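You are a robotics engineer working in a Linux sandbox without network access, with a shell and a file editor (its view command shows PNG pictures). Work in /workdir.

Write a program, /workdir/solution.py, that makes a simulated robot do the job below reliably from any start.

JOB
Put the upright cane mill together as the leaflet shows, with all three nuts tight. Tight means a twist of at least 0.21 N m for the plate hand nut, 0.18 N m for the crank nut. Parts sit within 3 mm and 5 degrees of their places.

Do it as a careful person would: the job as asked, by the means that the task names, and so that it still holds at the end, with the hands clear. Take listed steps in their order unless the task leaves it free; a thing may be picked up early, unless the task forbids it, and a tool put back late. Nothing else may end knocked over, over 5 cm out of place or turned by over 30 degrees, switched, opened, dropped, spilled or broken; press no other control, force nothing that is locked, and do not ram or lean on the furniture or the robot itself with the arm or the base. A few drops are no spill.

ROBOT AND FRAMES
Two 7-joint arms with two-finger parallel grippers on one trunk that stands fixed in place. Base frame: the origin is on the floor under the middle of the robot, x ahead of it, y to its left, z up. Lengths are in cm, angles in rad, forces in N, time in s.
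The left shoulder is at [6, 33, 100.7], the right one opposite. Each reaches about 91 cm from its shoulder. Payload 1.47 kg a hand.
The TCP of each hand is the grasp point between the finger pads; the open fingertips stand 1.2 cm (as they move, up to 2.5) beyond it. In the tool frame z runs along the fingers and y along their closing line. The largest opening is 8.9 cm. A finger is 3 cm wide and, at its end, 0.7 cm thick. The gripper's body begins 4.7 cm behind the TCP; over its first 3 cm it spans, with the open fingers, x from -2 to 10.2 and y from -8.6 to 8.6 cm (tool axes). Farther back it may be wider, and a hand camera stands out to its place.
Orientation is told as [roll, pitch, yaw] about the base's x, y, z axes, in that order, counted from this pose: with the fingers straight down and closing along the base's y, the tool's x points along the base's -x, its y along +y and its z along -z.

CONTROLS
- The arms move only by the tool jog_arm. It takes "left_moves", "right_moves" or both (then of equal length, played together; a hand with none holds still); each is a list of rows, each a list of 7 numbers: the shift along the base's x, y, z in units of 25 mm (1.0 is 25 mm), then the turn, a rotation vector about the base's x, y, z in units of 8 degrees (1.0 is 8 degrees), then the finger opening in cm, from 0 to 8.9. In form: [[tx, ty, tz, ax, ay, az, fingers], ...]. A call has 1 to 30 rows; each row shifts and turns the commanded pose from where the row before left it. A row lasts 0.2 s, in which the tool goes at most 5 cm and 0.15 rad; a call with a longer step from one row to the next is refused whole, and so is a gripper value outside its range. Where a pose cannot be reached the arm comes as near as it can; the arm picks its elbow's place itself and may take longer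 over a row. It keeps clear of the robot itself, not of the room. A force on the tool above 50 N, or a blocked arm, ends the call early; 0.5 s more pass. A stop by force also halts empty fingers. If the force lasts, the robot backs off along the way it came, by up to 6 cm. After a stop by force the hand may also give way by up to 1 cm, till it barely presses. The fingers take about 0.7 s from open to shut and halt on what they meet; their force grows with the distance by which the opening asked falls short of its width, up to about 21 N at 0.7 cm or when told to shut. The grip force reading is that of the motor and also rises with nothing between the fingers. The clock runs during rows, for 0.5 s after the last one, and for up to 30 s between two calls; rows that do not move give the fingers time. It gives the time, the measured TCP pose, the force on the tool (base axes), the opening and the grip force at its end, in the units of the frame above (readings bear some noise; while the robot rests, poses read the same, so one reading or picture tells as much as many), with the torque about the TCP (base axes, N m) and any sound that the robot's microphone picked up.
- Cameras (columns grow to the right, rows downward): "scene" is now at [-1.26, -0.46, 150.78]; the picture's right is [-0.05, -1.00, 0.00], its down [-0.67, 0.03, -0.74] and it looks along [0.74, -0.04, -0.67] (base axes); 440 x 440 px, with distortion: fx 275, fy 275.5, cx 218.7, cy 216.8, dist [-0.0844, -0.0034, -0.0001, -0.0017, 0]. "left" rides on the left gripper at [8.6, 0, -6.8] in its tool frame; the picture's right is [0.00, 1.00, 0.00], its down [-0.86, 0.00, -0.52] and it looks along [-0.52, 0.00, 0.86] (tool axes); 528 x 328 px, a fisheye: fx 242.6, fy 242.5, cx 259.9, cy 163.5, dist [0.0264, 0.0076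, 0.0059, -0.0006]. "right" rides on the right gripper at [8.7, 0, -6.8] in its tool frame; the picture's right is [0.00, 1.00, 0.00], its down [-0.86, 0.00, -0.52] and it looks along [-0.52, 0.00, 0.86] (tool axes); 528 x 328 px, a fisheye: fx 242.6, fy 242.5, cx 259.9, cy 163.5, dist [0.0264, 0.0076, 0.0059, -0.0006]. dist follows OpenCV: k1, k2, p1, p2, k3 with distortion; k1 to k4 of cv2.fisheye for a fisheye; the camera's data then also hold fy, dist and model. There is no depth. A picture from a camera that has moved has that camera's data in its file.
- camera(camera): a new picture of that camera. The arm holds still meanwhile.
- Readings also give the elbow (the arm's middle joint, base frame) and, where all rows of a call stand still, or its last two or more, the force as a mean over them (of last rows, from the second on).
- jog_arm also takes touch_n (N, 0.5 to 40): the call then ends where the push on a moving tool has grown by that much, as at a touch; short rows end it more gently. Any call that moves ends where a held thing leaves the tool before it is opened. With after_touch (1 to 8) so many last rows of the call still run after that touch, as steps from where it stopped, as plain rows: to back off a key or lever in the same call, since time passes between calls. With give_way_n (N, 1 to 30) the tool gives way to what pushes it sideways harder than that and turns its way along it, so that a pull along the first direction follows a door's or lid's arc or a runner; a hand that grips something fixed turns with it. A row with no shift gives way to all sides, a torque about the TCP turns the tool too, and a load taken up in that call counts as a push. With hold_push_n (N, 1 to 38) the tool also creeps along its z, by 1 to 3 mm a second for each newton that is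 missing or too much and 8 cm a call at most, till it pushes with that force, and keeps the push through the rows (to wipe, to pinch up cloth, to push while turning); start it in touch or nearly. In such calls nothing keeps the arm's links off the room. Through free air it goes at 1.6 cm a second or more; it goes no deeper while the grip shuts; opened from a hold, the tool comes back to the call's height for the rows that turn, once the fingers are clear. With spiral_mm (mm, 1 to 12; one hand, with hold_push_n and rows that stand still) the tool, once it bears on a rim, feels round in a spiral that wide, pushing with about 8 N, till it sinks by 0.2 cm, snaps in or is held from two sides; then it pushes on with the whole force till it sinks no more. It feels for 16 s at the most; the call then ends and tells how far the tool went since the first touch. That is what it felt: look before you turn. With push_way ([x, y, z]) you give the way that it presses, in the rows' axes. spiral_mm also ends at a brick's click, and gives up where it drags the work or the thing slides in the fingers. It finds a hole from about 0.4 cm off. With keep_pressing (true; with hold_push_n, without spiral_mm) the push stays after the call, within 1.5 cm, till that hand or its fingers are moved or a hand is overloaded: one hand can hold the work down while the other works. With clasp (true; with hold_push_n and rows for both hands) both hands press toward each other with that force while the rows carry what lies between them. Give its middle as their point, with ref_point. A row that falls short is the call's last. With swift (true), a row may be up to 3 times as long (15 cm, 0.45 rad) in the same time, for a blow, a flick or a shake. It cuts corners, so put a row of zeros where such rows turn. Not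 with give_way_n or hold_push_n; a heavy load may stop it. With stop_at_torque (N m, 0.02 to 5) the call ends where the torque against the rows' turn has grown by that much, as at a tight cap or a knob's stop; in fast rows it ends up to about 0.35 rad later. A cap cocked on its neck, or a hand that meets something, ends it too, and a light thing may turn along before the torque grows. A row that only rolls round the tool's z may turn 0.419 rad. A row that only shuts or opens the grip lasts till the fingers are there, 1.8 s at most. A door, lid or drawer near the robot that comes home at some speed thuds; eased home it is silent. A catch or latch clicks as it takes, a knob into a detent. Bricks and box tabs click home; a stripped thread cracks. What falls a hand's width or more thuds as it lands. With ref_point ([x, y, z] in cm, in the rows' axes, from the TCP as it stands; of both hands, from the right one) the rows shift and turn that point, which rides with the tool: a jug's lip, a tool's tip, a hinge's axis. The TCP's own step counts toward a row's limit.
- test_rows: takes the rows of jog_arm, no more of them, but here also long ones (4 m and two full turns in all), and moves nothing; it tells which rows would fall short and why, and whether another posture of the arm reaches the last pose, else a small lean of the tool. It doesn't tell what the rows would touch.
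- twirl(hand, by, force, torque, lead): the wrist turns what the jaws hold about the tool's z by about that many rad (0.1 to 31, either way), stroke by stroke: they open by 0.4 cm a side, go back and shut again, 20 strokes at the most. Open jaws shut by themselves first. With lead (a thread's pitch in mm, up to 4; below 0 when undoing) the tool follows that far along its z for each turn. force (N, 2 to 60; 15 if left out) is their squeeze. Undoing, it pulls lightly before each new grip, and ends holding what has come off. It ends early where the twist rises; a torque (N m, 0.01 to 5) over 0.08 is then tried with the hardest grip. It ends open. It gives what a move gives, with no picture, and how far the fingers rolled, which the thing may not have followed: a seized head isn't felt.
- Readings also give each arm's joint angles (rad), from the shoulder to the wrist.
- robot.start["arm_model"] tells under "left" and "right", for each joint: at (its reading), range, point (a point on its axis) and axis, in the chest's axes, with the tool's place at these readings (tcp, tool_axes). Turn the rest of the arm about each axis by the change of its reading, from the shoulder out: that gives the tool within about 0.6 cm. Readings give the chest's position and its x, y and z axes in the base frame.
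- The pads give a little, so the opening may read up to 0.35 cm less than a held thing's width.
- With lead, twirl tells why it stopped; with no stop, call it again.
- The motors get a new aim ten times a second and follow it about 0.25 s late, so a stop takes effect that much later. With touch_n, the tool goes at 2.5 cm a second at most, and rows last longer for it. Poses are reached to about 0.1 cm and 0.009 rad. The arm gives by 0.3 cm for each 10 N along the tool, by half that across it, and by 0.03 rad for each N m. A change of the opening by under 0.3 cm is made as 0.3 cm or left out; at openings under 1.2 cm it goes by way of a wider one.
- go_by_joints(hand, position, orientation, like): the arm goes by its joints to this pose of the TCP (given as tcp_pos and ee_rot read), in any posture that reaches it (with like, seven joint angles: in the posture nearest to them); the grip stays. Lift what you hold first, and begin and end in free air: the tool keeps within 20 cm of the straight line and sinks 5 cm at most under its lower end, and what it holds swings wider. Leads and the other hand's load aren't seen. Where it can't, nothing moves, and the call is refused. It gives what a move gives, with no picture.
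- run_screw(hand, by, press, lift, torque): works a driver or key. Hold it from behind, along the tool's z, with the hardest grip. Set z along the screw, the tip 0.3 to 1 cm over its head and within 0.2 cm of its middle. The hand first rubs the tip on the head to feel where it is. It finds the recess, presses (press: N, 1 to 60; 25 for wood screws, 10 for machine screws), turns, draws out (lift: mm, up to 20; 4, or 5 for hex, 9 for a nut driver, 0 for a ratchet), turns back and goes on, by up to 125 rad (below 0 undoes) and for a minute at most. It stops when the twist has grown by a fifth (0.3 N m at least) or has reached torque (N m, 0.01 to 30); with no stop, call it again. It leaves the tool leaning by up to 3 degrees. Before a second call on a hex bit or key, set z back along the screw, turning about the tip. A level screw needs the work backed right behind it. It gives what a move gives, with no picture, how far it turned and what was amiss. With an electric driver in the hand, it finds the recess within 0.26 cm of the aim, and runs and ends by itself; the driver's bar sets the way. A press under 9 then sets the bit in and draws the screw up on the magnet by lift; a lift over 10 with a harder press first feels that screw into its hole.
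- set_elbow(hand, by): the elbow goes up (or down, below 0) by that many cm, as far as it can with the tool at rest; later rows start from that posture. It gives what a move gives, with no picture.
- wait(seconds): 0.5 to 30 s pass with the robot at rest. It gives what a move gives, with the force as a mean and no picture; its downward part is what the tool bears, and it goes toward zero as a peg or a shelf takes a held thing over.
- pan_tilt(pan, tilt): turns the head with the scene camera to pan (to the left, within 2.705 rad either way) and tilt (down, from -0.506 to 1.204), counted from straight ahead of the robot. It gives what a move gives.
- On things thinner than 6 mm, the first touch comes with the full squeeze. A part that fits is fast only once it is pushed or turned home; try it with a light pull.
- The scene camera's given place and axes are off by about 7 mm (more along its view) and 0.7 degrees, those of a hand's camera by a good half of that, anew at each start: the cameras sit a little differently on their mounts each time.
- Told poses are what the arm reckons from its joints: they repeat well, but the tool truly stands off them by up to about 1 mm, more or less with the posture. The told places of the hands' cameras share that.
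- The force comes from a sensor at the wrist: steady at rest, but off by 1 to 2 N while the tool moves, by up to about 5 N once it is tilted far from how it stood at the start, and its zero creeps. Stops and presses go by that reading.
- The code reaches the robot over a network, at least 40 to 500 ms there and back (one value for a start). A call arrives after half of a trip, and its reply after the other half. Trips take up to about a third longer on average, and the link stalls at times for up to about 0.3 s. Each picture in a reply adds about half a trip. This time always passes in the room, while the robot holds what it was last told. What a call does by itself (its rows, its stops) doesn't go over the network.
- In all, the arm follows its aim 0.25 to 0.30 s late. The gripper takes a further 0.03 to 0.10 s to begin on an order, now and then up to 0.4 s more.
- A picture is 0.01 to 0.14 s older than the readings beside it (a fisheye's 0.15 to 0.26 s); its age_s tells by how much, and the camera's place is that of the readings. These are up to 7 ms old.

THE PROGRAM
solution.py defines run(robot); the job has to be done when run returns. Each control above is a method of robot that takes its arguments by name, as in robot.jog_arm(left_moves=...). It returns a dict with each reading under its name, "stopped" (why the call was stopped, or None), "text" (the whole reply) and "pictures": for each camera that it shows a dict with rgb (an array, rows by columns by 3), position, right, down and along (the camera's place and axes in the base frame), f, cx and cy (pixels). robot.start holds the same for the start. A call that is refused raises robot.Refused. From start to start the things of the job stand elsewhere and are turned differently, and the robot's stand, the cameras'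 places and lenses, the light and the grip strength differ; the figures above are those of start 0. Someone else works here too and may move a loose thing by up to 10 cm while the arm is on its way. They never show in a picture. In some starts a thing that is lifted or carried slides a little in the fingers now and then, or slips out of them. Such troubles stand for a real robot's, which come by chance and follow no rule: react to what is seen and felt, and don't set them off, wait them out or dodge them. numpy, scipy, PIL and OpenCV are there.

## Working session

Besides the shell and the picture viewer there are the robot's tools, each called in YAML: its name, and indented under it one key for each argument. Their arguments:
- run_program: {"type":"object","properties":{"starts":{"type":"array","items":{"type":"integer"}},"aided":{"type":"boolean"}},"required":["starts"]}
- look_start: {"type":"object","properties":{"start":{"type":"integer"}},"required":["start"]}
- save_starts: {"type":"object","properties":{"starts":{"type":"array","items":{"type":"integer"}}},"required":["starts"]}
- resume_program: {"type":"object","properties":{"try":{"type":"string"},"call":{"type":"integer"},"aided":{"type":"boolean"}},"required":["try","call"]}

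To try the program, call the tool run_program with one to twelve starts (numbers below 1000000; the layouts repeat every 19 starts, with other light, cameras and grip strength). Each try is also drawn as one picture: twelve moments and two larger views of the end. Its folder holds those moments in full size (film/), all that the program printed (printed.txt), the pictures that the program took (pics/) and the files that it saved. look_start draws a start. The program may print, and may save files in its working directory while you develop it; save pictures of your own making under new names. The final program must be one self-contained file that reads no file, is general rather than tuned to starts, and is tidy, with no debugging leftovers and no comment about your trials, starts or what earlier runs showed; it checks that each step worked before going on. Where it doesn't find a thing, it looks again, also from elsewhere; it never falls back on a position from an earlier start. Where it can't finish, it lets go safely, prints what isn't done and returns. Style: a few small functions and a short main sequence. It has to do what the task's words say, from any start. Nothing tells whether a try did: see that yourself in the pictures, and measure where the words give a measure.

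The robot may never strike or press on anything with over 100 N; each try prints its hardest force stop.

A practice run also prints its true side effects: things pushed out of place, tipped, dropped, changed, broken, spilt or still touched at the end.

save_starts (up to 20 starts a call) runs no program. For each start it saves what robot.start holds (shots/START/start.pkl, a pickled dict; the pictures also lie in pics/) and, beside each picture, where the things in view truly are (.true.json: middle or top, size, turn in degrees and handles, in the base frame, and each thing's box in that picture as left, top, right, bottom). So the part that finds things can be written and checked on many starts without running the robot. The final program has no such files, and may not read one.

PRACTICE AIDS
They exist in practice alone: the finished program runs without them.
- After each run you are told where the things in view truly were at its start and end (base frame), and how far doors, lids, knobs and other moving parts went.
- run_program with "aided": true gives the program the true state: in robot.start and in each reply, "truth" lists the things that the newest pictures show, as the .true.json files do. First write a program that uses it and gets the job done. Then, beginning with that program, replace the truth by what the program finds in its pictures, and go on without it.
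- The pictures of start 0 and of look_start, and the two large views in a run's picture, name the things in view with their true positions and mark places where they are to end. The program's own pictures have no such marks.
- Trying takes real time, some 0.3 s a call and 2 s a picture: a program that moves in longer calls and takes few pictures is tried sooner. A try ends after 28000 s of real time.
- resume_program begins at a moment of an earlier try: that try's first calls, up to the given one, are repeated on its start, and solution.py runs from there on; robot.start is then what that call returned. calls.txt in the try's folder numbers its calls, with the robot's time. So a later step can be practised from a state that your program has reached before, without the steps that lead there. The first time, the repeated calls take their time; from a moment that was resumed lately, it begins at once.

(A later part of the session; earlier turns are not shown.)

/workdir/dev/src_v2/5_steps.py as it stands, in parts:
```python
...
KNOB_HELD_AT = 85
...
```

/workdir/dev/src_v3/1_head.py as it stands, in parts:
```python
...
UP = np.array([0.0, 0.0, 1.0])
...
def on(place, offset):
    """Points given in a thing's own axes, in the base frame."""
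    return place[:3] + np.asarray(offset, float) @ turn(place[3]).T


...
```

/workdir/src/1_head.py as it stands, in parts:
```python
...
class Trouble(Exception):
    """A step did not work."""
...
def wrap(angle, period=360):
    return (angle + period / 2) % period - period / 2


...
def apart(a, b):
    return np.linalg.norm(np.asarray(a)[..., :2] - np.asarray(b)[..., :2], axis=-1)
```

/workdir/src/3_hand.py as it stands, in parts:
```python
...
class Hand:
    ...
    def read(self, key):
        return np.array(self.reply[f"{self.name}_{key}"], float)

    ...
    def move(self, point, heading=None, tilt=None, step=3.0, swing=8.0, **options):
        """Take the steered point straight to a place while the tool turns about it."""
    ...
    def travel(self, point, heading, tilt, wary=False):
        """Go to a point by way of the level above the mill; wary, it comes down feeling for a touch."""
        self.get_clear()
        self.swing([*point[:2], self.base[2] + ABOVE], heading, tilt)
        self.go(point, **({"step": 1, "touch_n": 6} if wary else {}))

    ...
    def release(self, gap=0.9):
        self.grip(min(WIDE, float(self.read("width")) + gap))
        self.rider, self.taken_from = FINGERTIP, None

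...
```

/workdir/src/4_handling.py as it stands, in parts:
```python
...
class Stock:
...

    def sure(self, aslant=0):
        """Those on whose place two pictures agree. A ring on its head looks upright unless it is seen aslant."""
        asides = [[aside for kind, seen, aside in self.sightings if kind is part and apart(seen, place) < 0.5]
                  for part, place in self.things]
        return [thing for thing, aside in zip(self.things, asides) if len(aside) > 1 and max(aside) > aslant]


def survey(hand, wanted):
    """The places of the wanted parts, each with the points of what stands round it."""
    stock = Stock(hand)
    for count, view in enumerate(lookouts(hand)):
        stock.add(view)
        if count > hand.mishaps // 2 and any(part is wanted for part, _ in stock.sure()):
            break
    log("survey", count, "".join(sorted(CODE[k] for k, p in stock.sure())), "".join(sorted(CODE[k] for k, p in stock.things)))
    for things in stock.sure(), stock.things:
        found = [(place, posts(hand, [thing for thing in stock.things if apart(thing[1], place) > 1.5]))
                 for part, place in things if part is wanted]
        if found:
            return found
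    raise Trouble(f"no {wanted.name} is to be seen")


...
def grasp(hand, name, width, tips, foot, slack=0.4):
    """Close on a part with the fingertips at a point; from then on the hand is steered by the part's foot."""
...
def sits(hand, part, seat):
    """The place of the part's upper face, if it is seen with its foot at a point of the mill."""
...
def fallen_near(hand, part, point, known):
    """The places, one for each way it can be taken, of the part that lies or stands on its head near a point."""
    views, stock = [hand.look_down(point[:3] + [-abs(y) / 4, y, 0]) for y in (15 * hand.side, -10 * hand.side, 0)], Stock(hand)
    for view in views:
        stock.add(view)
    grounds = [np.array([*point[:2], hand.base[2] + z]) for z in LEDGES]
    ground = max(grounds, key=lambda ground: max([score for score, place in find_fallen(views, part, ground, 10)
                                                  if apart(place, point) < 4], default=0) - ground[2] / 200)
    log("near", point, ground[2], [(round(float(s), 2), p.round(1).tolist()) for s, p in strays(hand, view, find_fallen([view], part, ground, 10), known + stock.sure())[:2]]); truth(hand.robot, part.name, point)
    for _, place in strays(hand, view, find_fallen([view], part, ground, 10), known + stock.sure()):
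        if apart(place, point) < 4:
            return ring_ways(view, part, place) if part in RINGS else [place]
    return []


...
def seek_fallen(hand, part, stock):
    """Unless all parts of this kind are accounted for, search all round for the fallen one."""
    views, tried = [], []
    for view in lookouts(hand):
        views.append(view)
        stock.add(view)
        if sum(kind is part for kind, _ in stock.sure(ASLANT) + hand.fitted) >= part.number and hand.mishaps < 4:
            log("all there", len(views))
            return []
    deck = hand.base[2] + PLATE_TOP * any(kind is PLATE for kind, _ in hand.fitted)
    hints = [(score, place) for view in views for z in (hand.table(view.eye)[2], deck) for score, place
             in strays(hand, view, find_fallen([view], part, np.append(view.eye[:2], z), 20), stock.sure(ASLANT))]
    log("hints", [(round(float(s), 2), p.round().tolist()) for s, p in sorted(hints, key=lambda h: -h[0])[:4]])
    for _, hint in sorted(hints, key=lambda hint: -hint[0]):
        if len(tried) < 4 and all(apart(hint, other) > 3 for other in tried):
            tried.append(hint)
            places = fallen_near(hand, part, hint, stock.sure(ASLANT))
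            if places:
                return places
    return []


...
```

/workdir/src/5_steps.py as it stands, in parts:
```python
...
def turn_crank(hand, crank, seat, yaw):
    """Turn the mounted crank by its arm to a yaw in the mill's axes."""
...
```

```bash
cd /workdir && cat src/5_steps.py; cat dev/devtail.py dev/exp_all.py dev/exp_on.py build.sh
```

```text
# ---------------------------------------------------------------- the steps

def fit_ring(hand, ring, seat, mouth, heading):
    """Slip a ring into the socket, or over the end, at the height mouth. A sleeve is let go above the gears."""
    foot = seat + 2.3 * UP * (ring is SLEEVE)
    depth = hand.base[2] + mouth - foot[2]
    carry(hand, foot + depth * UP, heading, take_ring(hand, ring))
    check_hold(hand, ring, 0)
    push_home(hand, ring, foot, depth)


def fit_guide(hand, guide, seat):
    place, points = survey(hand, guide)[0]
    place = look_closer(hand, guide, place, 0, 5)
    last = -90 if round(place[3] / 90) % 4 in (1, 2) else 0
    hand.opening = 3
    hand.go(place[:3] + 5 * UP, wrap(place[3] + last))
    take(hand, guide, place)
    carry(hand, seat + 1.6 * UP, hand.base[3] + last, points)
    check_hold(hand, guide, hand.base[3])
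    push_home(hand, guide, seat, 1.6)


def take_roller(hand, driving):
    """Take a roller; the driving one is told by feeling for its long shaft. Gives a tooth's yaw and the posts."""
    for gear, points in sorted(survey(hand, ROLLER), key=lambda found: -found[0][1]):
        hand.opening = WIDE
        gear = look_closer(hand, ROLLER, gear, 0, 8.5)
        teeth = tooth_yaw(hand.look(), gear)
        hand.opening = 3
        hand.go(gear[:3] + 8.5 * UP)
        hand.go(gear[:3] + 3.8 * UP, step=1)
        has_shaft = hand.grip(0) > 0.4
        hand.grip(3)
        if has_shaft == driving:
            take(hand, ROLLER, gear)
            return teeth, points
    raise Trouble("the roller that comes next is not to be seen")


def fit_roller(hand, roller, seat):
    """A side roller is turned so that its teeth meet the gaps of the driving roller's gear."""
    driving, wanted = apart(seat, hand.base) < 1, hand.base[3] + 90
    if not driving:
        gear = look_closer(hand, roller, np.array([*hand.base[:2], seat[2] + roller.height, 0]), 0, 9)
        wanted = 2 * bearing(seat - gear[:3]) - tooth_yaw(hand.look(), gear) + TOOTH / 2
    teeth, points = take_roller(hand, driving)
    carry(hand, seat + (7.2 if driving else 2) * UP, wrap(wanted - teeth + 5, TOOTH) - 5, points)
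    check_hold(hand, roller, 0)
    push_home(hand, roller, seat, 2)


def fit_plate(hand, plate, seat):
    place, points = survey(hand, plate)[0]
    place = look_closer(hand, plate, place, place[3] - 90, 7)
    hand.opening = 3
    hand.go(on(place, RIB + 4 * UP), place[3] - 90)
    take(hand, plate, place, RIB)
    carry(hand, hand.mill(SHAFT_TOP * UP), hand.base[3] - 90, points)
    askew = check_hold(hand, plate, hand.base[3]) - hand.base[3]
    hand.go(hand.point(hand.aim), hand.heading - askew)
    push_home(hand, plate, seat, hand.base[2] + SHAFT_TOP - seat[2])


def twist(hand, axis):
    """The torque on the tool about an upright axis, in N m."""
    return hand.read("ft_torque")[2] + np.cross(hand.read("tcp_pos") - axis, hand.read("contact_force"))[2] / 100


def take_new_grip(hand, nut, seat):
    hand.grip(nut.width + 1.1)
    hand.rider = FINGERTIP - nut.hold * UP @ attitude(0, nut.tilt)
    hand.go(seat, STROKE[0], step=1)
    idle = twist(hand, seat)
    if hand.grip(0) < nut.width - 0.45:
        raise Trouble(f"the {nut.name} is not on its thread")
    return idle


def wrench(hand, nut, seat):
    """Turn on slowly while the fingers ride over the nut's corners; gives the twist that it bore."""
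    idle, felt = take_new_grip(hand, nut, seat), []
    for heading in STROKE[0] - np.arange(5, 100, 5):
        hand.move(seat, heading, swing=1.5)
        felt.append(twist(hand, seat))
    hand.release()
    felt = felt - np.linspace(idle, twist(hand, seat), len(felt))
    log("wrench", felt)
    return np.sort(felt)[-3]


def tighten(hand, nut, seat):
    """Run a nut down its thread, stroke by stroke, till it has twice borne more than the twist asked for."""
    hand.opening = nut.width + 1.1
    hand.travel(seat + 4 * UP, 50, nut.tilt)
    for stroke in range(32):
        take_new_grip(hand, nut, seat)
        stiff = hand.move(seat - 0.1 * UP, STROKE[1], stop_at_torque=0.2)
        if stiff: log("stroke", stroke)
        if (stiff or stroke > 18) and all(wrench(hand, nut, seat) > 1.15 * TIGHT[nut] for _ in range(2)):
            return
    raise Trouble(f"the {nut.name} does not get tight")


def fetch_crank(hand, place, points):
    """Bring the crank by its knob to a free place, with its arm pointing away."""
    knob = on(place, KNOB - 2.2 * UP)
    hand.opening = 4
    hand.travel(knob + 4 * UP, max(range(-40, 41, 10), key=lambda heading: worth(hand, knob, heading, 30, points)), 30)
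    seen = fit(hand.look(), OUTLINES[CRANK], place, 0.5)
    if seen.quality < 0.35:
        raise Trouble("the crank is no longer where it was")
    knob = on(seen.place, KNOB - 2.2 * UP)
    grasp(hand, CRANK.name, CRANK.width, knob, hand.table(knob))
    free = [hand.table(hand.mill([-5, y, 0])) for y in (-21, -29, -37)]
    spot = max(free, key=lambda spot: min(8, *(apart(points, spot - [x, 0, 0]).min() for x in (0, 4, 8))))
    hand.rise(spot[2] + 4.2, step=0.8)
    hand.go(spot + 4.2 * UP)
    hand.go(spot + 4.2 * UP, np.clip(hand.heading - wrap(place[3]), -90, 110))
    hand.lower(spot - 0.3 * UP)
    hand.release()


def fit_crank(hand, crank, seat):
    for _ in range(3):
        place, points = survey(hand, crank)[0]
        hand.opening, place[3] = 3.8, wrap(place[3])
        if abs(place[3]) < 60 and worth(hand, on(place, [2.8, 0, -0.5]), place[3], crank.tilt, points) > 0.5:
            break
        fetch_crank(hand, place, points)
    hand.opening = WIDE
    place = look_closer(hand, crank, place, place[3], 6)
    hand.opening = 3.8
    hand.go(on(place, [2.8, 0, 6]), place[3])
    take(hand, crank, place, [2.8, 0, 0])
    glide(hand, hand.mill([-12, -14, 0]), hand.base[3], points)
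    hand.rise(seat[2] + 4.5)
    hand.go(seat + 4.5 * UP)
    check_hold(hand, crank, hand.heading)
    hand.go(seat + 3.6 * UP, step=1)
    for heading in -10, 10, -25, 25, -45, 45, 0:
        hand.lower([*hand.point()[:2], seat[2] - 0.2])
        log("crank", hand.point() - seat)
        if hand.point()[2] < seat[2] + 0.35:
            return
        if hand.point()[2] > seat[2] + 1.8:
            feel_round(hand, 4)
        else:
            hand.move(hand.point(), heading, swing=3, hold_push_n=3, push_way=[0, 0, -1])
    raise Trouble("the crank does not go onto its square")


def turn_crank(hand, crank, seat, yaw):
    """Turn the mounted crank by its arm to a yaw in the mill's axes."""
    place = sits(hand, crank, seat)
    if place is None:
        raise Trouble("the crank is not seen on its shaft")
    hand.opening, tips = 3.8, on(place, [3.7, 0, crank.hold - crank.height])
    hand.travel(tips + 3 * UP, place[3], crank.tilt)
    grasp(hand, crank.name, crank.width - 0.1, tips, seat)
    hand.taken_from = None
    if hand.move(seat, hand.base[3] + yaw, swing=4):
        raise Trouble("the crank does not turn")


def tighten_crank_nut(hand, nut, seat, helper):
    """The helper forks its fingers loosely round the crank's knob, so that the rollers cannot turn along."""
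    knob = helper.mill(turn(KNOB_HELD_AT) @ KNOB, CRANK_TOP - 1.6)
    hand.park()
    helper.opening = 5
    helper.go(knob + [-8, 14, 6], -80, 85)
    try:
        helper.go(knob + [0, 8, 0], -85)
        helper.go(knob + [0, -1.2, 0], step=1)
        if helper.grip(0) < 1.8:
            raise Trouble("the crank's knob is not between the fingers")
        helper.grip(2.7)
        tighten(hand, nut, seat)
    finally:
        helper.grip(5)
        helper.go(helper.point() + [0, 10, 1])
        helper.go(knob + [-8, 14, 6], 0, 31)
        helper.park()


def leaflet(left, right):
    """The steps, as (hand, part, its foot's seat in the mill's axes, what to do)."""
    top, crank = PLATE_TOP * UP, (CRANK_TOP - CRANK.height) * UP
    return [*[(right, BUSH, socket - 1.2 * UP, partial(fit_ring, mouth=0, heading=0)) for socket in SOCKETS],
            (left, GUIDE, GUIDE_SOCKET - 1.6 * UP, fit_guide),
            *[(left, ROLLER, socket - UP, fit_roller) for socket in SOCKETS],
            *[(right, SLEEVE, stud, partial(fit_ring, mouth=STUD_TOP, heading=20)) for stud in STUDS],
            (left, PLATE, top - UP, fit_plate),
            (right, BUSH, top - 1.2 * UP, partial(fit_ring, mouth=SHAFT_TOP, heading=0)),
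            *[(right, BUSH, socket + top - 1.2 * UP, partial(fit_ring, mouth=JOURNAL_TOP, heading=80))
              for socket in SOCKETS[1:]],
            *[step for stud in STUDS for step in [
                (right, HAND_NUT, stud + top + 0.7 * UP, partial(fit_ring, mouth=STUD_TOP, heading=60)),
                (right, HAND_NUT, stud + top, tighten)]],
            (right, CRANK, crank, fit_crank),
            (right, CRANK, crank, partial(turn_crank, yaw=KNOB_HELD_AT)),
            (right, CRANK_NUT, (CRANK_TOP + 0.58) * UP, partial(fit_ring, mouth=SHAFT_TOP, heading=85)),
            (right, CRANK_NUT, CRANK_TOP * UP, partial(tighten_crank_nut, helper=left)),
            (right, CRANK, crank, partial(turn_crank, yaw=0.5))]


def attempt(hand, part, seat, do):
    """Do a step and see that the part sits. After a mishap, get clear, pick up what fell and begin anew."""
    others = [(kind, face) for kind, face in hand.fitted
              if kind is not part or np.linalg.norm(face[:3] - seat - part.height * UP) > 1]
    is_new, home = len(others) == len(hand.fitted), None
    for mishaps in range(10):
        try:
            log("STEP", part.name, mishaps, hand.robot.n)
            face, hand.mishaps = None, mishaps
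            if mishaps:
                put_back(hand)
            if mishaps and is_new:
                face = sits(hand, part, seat)
                if face is None and part in LYING:
                    recover(hand, part, home)
            if face is None:
                do(hand, part, seat)
                hand.release()
                face = sits(hand, part, seat)
            if face is None:
                raise Trouble(f"the {part.name} is not seen in its seat")
            hand.fitted[:] = [*others, (part, face)]
            return
        except (Trouble, hand.robot.Refused) as trouble:
            print(f"{part.name}: {trouble}"[:45])
            log("TROUBLE", trouble, hand.robot.n)
            home = home or hand.taken_from
    raise Trouble(f"the {part.name} could not be fitted")


def assemble(robot):
    fitted = []
    left, right = Hand(robot, "left", fitted), Hand(robot, "right", fitted)
    for hand in right, left:
        hand.swing([52, 28 * hand.side, 100], 0, 31)
    calibrate(right, find_base(right))
    calibrate(left, right.base)
    for hand, steps in itertools.groupby(leaflet(left, right), key=lambda step: step[0]):
        for _, part, seat, do in steps:
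            attempt(hand, part, hand.mill(seat), do)
        hand.park()


# ---- dev only
np.set_printoptions(precision=2, suppress=True, linewidth=200)
def log(*a):
    with open('log.txt','a') as f: print(*a,file=f)
CODE={BUSH:'b',SLEEVE:'s',HAND_NUT:'n',CRANK_NUT:'k',GUIDE:'g',ROLLER:'r',PLATE:'p',CRANK:'c'}
class Spy:
    def __init__(s,robot): s.r=robot;s.start=robot.start;s.Refused=robot.Refused;s.n=0;s.truth=None
    def __getattr__(s,name):
        fn=getattr(s.r,name)
        def call(**k):
            r=fn(**k);s.n+=1
            if 'truth' in r: s.truth=r['truth']
            h=k.get('hand') or k.get('camera') or ('left' if 'left_moves' in k else 'right')
            if name=='camera': log(f'  #{s.n} camera {h}');return r
            if name=='test_rows': log(r['text']);return r
            o={a:b for a,b in k.items() if not a.endswith('_moves') and a not in('hand','like','position','orientation','push_way')}
            extra=[l for l in r['text'].split('\n') if not l.startswith(('t:','left_','right_','chest','head','left joints','right joints','truth'))]
            f=lambda v:' '.join(map(str,v))
            log(f"  #{s.n} {name[:3]} {h[0]} t{r['t']} [{f(r[h+'_tcp_pos'])}] [{f(r[h+'_ee_rot'])}] F[{f(r[h+'_contact_force'])}] T[{f(r[h+'_ft_torque'])}] w{r[h+'_width']} g{r[h+'_grip_force']}",o or '',*extra,*(['q',r[h+'_joint angles']] if name[0]=='g' or abs(r[h+'_joint angles'][0])>1.3 else []))
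            return r
        return call
def truth(robot,name,near=None):
    t=robot.truth;t=t['things'] if isinstance(t,dict) else (t or [])
    for x in t:
        if name in x['name'] and (near is None or apart(x['centre'],near)<(4.5 if name=='crank' else 3)): log('TRUTH',x['name'],x['centre'],x['yaw'],x['tilt'],x['foot_top_z'])
def alltruth(robot,test):
    t=robot.truth;t=t['things'] if isinstance(t,dict) else (t or [])
    for x in t:
        if test(x): log('TRUTH',x['name'],x['centre'],x['yaw'],x['tilt'],x['foot_top_z'])
def restore(robot):
    hs=[];fitted=[]
    for n,c in zip(('right','left'),RESUME['cal']):
        h=Hand(robot,n,fitted);c=np.array(c);h.base,h.mount=c[:4],c[4:]
        h.heading=wrap(bearing(h.aim[1][:,1])+90);h.tilt=np.degrees(np.arcsin(h.aim[1][2,0]));h.opening=0 if h.read('grip_force')>10 else min(8.9,float(h.read('width')));hs.append(h)
    steps=leaflet(hs[1],hs[0])
    for h,part,seat,do in steps[:RESUME['done']]: fitted.append((part,np.append(h.mill(seat,part.height),h.base[3])))
    return hs[1],hs[0],steps[RESUME['done']:]
import traceback
def run(robot):
    try: main(Spy(robot)); print('DONE')
    except Trouble as t: print('GAVE UP',t)
    except Exception as e: print('CRASH',repr(e)[:100]); log(traceback.format_exc())
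main=assemble
def main(robot):
    left,right,steps=restore(robot)
    for hand, steps in itertools.groupby(steps, key=lambda step: step[0]):
        for _, part, seat, do in steps:
            attempt(hand, part, hand.mill(seat), do)
        hand.park()
#!/bin/sh
cd /workdir; cat src/*.py dev/devtail.py dev/resume.py ${1:-dev/exp.py} > solution.py; python3 -m py_compile solution.py
```

```bash
cd /workdir && python3 - <<'E'
import re
p='src/4_handling.py';s=open(p).read()
old=s[s.index('    def sure(self'):s.index('def survey')]
new='''    def sure(self, doubted=None):
        """Those on whose place two pictures agree. A ring on its head looks upright unless it is seen aslant."""
        asides = [[aside for kind, seen, aside in self.sightings if kind is part and apart(seen, place) < 0.5]
                  for part, place in self.things]
        return [(part, place) for (part, place), aside in zip(self.things, asides)
                if len(aside) > 1 and (part is not doubted or max(aside) > ASLANT)]


'''
s=s.replace(old,new).replace('stock.sure(ASLANT)','stock.sure(part)').replace('known + stock.sure()','known + stock.sure(part)')
open(p,'w').write(s)
E
grep -n "sure(" src/4_handling.py | cut -c1-150; ./build.sh dev/exp_on.py; cat dev/resume.py; cp -r src dev/src_v4
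```

```text
34:    def sure(self, doubted=None):
47:        if count > hand.mishaps // 2 and any(part is wanted for part, _ in stock.sure()):
49:    log("survey", count, "".join(sorted(CODE[k] for k, p in stock.sure())), "".join(sorted(CODE[k] for k, p in stock.things)))
50:    for things in stock.sure(), stock.things:
214:    log("near", point, ground[2], [(round(float(s), 2), p.round(1).tolist()) for s, p in strays(hand, view, find_fallen([view], part, ground, 10),
215:    for _, place in strays(hand, view, find_fallen([view], part, ground, 10), known + stock.sure(part)):
241:        if sum(kind is part for kind, _ in stock.sure(part) + hand.fitted) >= part.number and hand.mishaps < 4:
246:             in strays(hand, view, find_fallen([view], part, np.append(view.eye[:2], z), 20), stock.sure(part))]
251:            places = fallen_near(hand, part, hint, stock.sure(part))
RESUME={'cal': [[70.5834, -3.069, 77.3485, -0.0325, -0.28456, 0.23079, -0.39587, 0.00285, -0.0041, -0.00055], [70.6025, -2.9566, 77.4532, -0.0114, -0.21276, 0.18238, 0.12898, -0.00088, 0.00064, -0.00114]], 'done': 14}
```

resume_program:
  try: "025_start32"
  call: 461
  aided: true

```text
start 32: the program ran to its end; ended at 2061 s after 498 calls; force stops 0; side effects: none; picture: runs/026_start32/film.png
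truly, at the start (base frame, cm): brass bush middle [56.5, -19.2, 75.1], turned -92.0 degrees; brass bush middle [54.4, -30.5, 75.1], turned -82.0 degrees; brass bush middle [53.1, -37.0, 75.1], turned -79.0 degrees; brass bush middle [64.9, -22.0, 75.1], turned -106.0 degrees; brass bush middle [60.1, -27.4, 75.1], turned -75.0 degrees; brass bush middle [63.5, -34.7, 75.1], turned -90.0 degrees; driving roller middle [71.0, 37.5, 81.7], turned -90.0 degrees; side roller middle [71.0, 29.0, 79.9], turned -90.0 degrees; side roller middle [71.0, 20.5, 79.9], turned -90.0 degrees; cane guide middle [71.1, 14.2, 78.6], turned -90.0 degrees; spacer sleeve middle [68.1, -42.8, 78.0], turned -59.0 degrees; spacer sleeve middle [60.3, -44.5, 78.0], turned -122.0 degrees; mill top plate middle [60.8, 25.0, 75.5], turned -98.0 degrees; mill crank middle [76.1, -25.6, 76.7], turned -98.0 degrees; plate hand nut middle [60.4, -13.0, 74.9], turned -94.0 degrees; plate hand nut middle [70.4, -21.2, 74.9], turned -102.0 degrees
truly, at the end (base frame, cm): brass bush middle [70.6, -3.0, 77.3], turned -94.0 degrees; brass bush middle [67.3, -6.8, 77.3], turned -58.0 degrees; brass bush middle [67.4, -6.7, 86.3], turned 3.0 degrees; brass bush middle [67.5, 0.9, 86.3], turned -26.0 degrees; brass bush middle [67.4, 0.9, 77.3], turned -49.0 degrees; brass bush middle [70.6, -3.0, 86.3], turned -94.0 degrees; driving roller middle [70.6, -3.0, 83.8], turned -95.0 degrees; side roller middle [67.3, -6.8, 82.0], turned -105.0 degrees; side roller middle [67.5, 0.9, 82.0], turned -102.0 degrees; cane guide middle [66.7, -3.0, 79.7], turned -90.0 degrees; spacer sleeve middle [70.0, -10.8, 81.4], turned -52.0 degrees; spacer sleeve middle [70.0, 4.8, 81.4], turned -88.0 degrees; mill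 top plate middle [69.0, -2.9, 86.9], turned -90.0 degrees; mill crank middle [74.4, -2.9, 91.5], turned 1.0 degrees; plate hand nut middle [70.0, -10.8, 87.3], turned -28.0 degrees; plate hand nut middle [70.0, 4.8, 87.3], turned -58.0 degrees
DONE
```

```bash
cd /workdir; grep -v '^  #' runs/026_start32/log.txt | cut -c1-200; cat runs/026_start32/printed.txt
```

```text
STEP plate hand nut 0 0
stroke 16
wrench [ 0.15  0.07 -0.03 -0.09  0.2   0.35  0.44  0.34  0.27  0.12  0.14  0.11  0.13 -0.01 -0.22  0.21  0.4   0.34  0.31]
wrench [ 0.2   0.24  0.17  0.13  0.05 -0.1  -0.12  0.16  0.31  0.37  0.25  0.23  0.06  0.09  0.02 -0.14  0.26  0.32  0.25]
sits plate hand nut 1.0 [69.99  4.75 88.25 -0.03] 1.0
TRUTH plate hand nut [70.0, 4.8, 87.3] -58.0 0 [86.4, 88.3]
STEP plate hand nut 0 121
survey 1 ckn ckn
grasp plate hand nut [ 60.38 -13.02  73.95] -20.0 [-0.34  0.    3.38]
held plate hand nut [ 70.01 -10.85  91.85] [-0.1 -0. ] -0.0 0.02 0.85
TRUTH plate hand nut [70.0, -10.8, 90.9] -14.0 0 [90.0, 91.9]
touch [0.03 0.01 0.04]
sits plate hand nut 0.88 [ 69.98 -10.89  88.95  -0.03] 1.0
TRUTH plate hand nut [70.0, -10.8, 88.1] -11.0 0 [87.1, 89.0]
STEP plate hand nut 0 146
stroke 16
wrench [ 0.34  0.33  0.26  0.25  0.19  0.13  0.02  0.01 -0.15  0.26  0.27  0.09  0.19  0.26  0.17  0.05  0.02 -0.18 -0.22]
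wrench [-0.11  0.54  0.3   0.28  0.25  0.18  0.17  0.07  0.01 -0.11  0.38  0.35  0.37  0.27  0.26  0.15  0.06 -0.01 -0.04]
sits plate hand nut 1.0 [ 69.98 -10.89  88.25  -0.03] 1.0
TRUTH plate hand nut [70.0, -10.8, 87.3] -28.0 0 [86.4, 88.3]
STEP crank 0 267
survey 1 ck ck
grasp crank [ 75.48 -29.34  73.95] 0.0 [-1.59  0.    5.22]
survey 1 ck ck
closer crank [ 57.77 -23.87  75.15  -1.29] -0.0 0.97
grasp crank [ 57.77 -23.87  73.95] -1.2924722734409495 [-2.88  0.01  2.17]
held crank [70.51 -3.07 94.36] [-0.05 -0.01] 0.5 0.0 0.68
TRUTH mill crank [74.4, -3.0, 96.0] 0.0 0 [93.3, 98.7]
crank [0.06 0.   0.01]
sits crank 1 [70.58 -3.05 89.95 -2.83]
TRUTH mill crank [74.6, -3.2, 91.3] -3.0 4 [88.3, 94.3]
STEP crank 0 309
sits crank 1 [70.58 -3.04 89.95 -2.94]
TRUTH mill crank [74.6, -3.2, 91.3] -3.0 4 [88.3, 94.3]
grasp crank [70.58 -3.07 88.75] -2.944003248935022 [-3.74 -0.01  1.83]
sits crank 1 [70.61 -3.07 89.95 82.92]
TRUTH mill crank [71.2, 1.0, 91.3] 82.0 4 [88.3, 94.3]
STEP crank nut 0 322
survey 1 k k
grasp crank nut [ 77.37 -34.24  73.95] 0.0 [-0.33  0.    3.3 ]
held crank nut [70.63 -3.05 94.87] [-0.11  0.17] 0.0 -0.14 0.6
touch [0.08 0.01 0.02]
sits crank nut 1.0 [70.58 -3.07 92.23 -0.03] 1.0
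STEP crank nut 0 347
stroke 16
wrench [ 0.1   0.1   0.09  0.1   0.09  0.02 -0.03 -0.04  0.09  0.1   0.11  0.16  0.13  0.18  0.2   0.18  0.22  0.23  0.26]
wrench [ 0.22  0.26  0.22  0.26  0.26  0.29  0.31  0.31  0.31  0.34  0.33  0.3   0.25  0.19  0.19  0.08  0.03 -0.1   0.  ]
sits crank nut 1.0 [70.58 -3.07 91.65 -0.03] 1.0
STEP crank 0 480
sits crank 1 [70.55 -3.07 89.95 83.75]
TRUTH mill crank [71.0, 0.8, 91.5] 84.0 0 [88.8, 94.2]
grasp crank [70.58 -3.07 88.75] 83.75295736150157 [-3.73  0.    1.84]
sits crank 0 None
TRUTH mill crank [74.4, -2.9, 91.5] 1.0 0 [88.8, 94.2]
sits crank 1 [70.58 -3.03 89.95  0.46]
TRUTH mill crank [74.4, -2.9, 91.5] 1.0 0 [88.8, 94.2]
DONE
```

View /workdir/runs/026_start32/film.png

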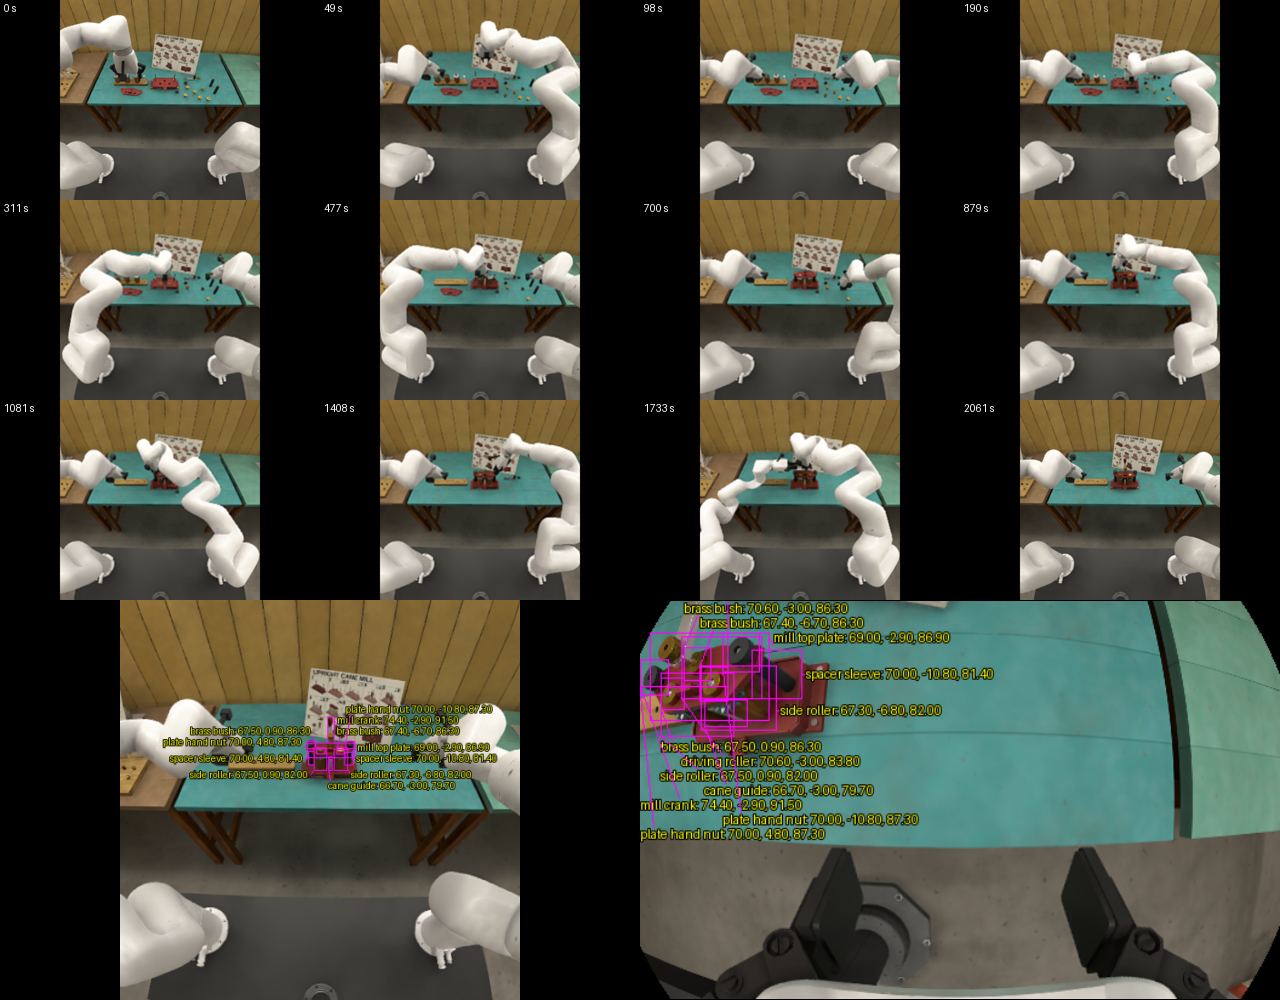

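```bash
cd /workdir && python3 - <<'E'
p='src/5_steps.py';s=open(p).read()
old=s[s.index('def turn_crank'):s.index('def tighten_crank_nut')]
new='''def turn_crank(hand, crank, seat, yaw, slack):
    """Turn the mounted crank by its arm till it is seen to have a yaw in the mill's axes."""
    for _ in range(4):
        place = sits(hand, crank, seat)
        if place is None:
            raise Trouble("the crank is not seen on its shaft")
        if abs(wrap(place[3] - hand.base[3] - yaw)) < slack:
            return
        hand.opening, tips = 3.8, on(place, [3.7, 0, crank.hold - crank.height])
        hand.travel(tips + 3 * UP, place[3], crank.tilt)
        grasp(hand, crank.name, crank.width - 0.1, tips, seat)
        hand.move(seat, hand.base[3] + yaw, swing=4)
        hand.release()
    raise Trouble("the crank does not turn")


'''
s=s.replace(old,new).replace('yaw=KNOB_HELD_AT)','yaw=KNOB_HELD_AT, slack=7)').replace('yaw=0.5)','yaw=0, slack=3)')
open(p,'w').write(s)
E
./build.sh dev/exp_all.py
```

```text
(no output)
```

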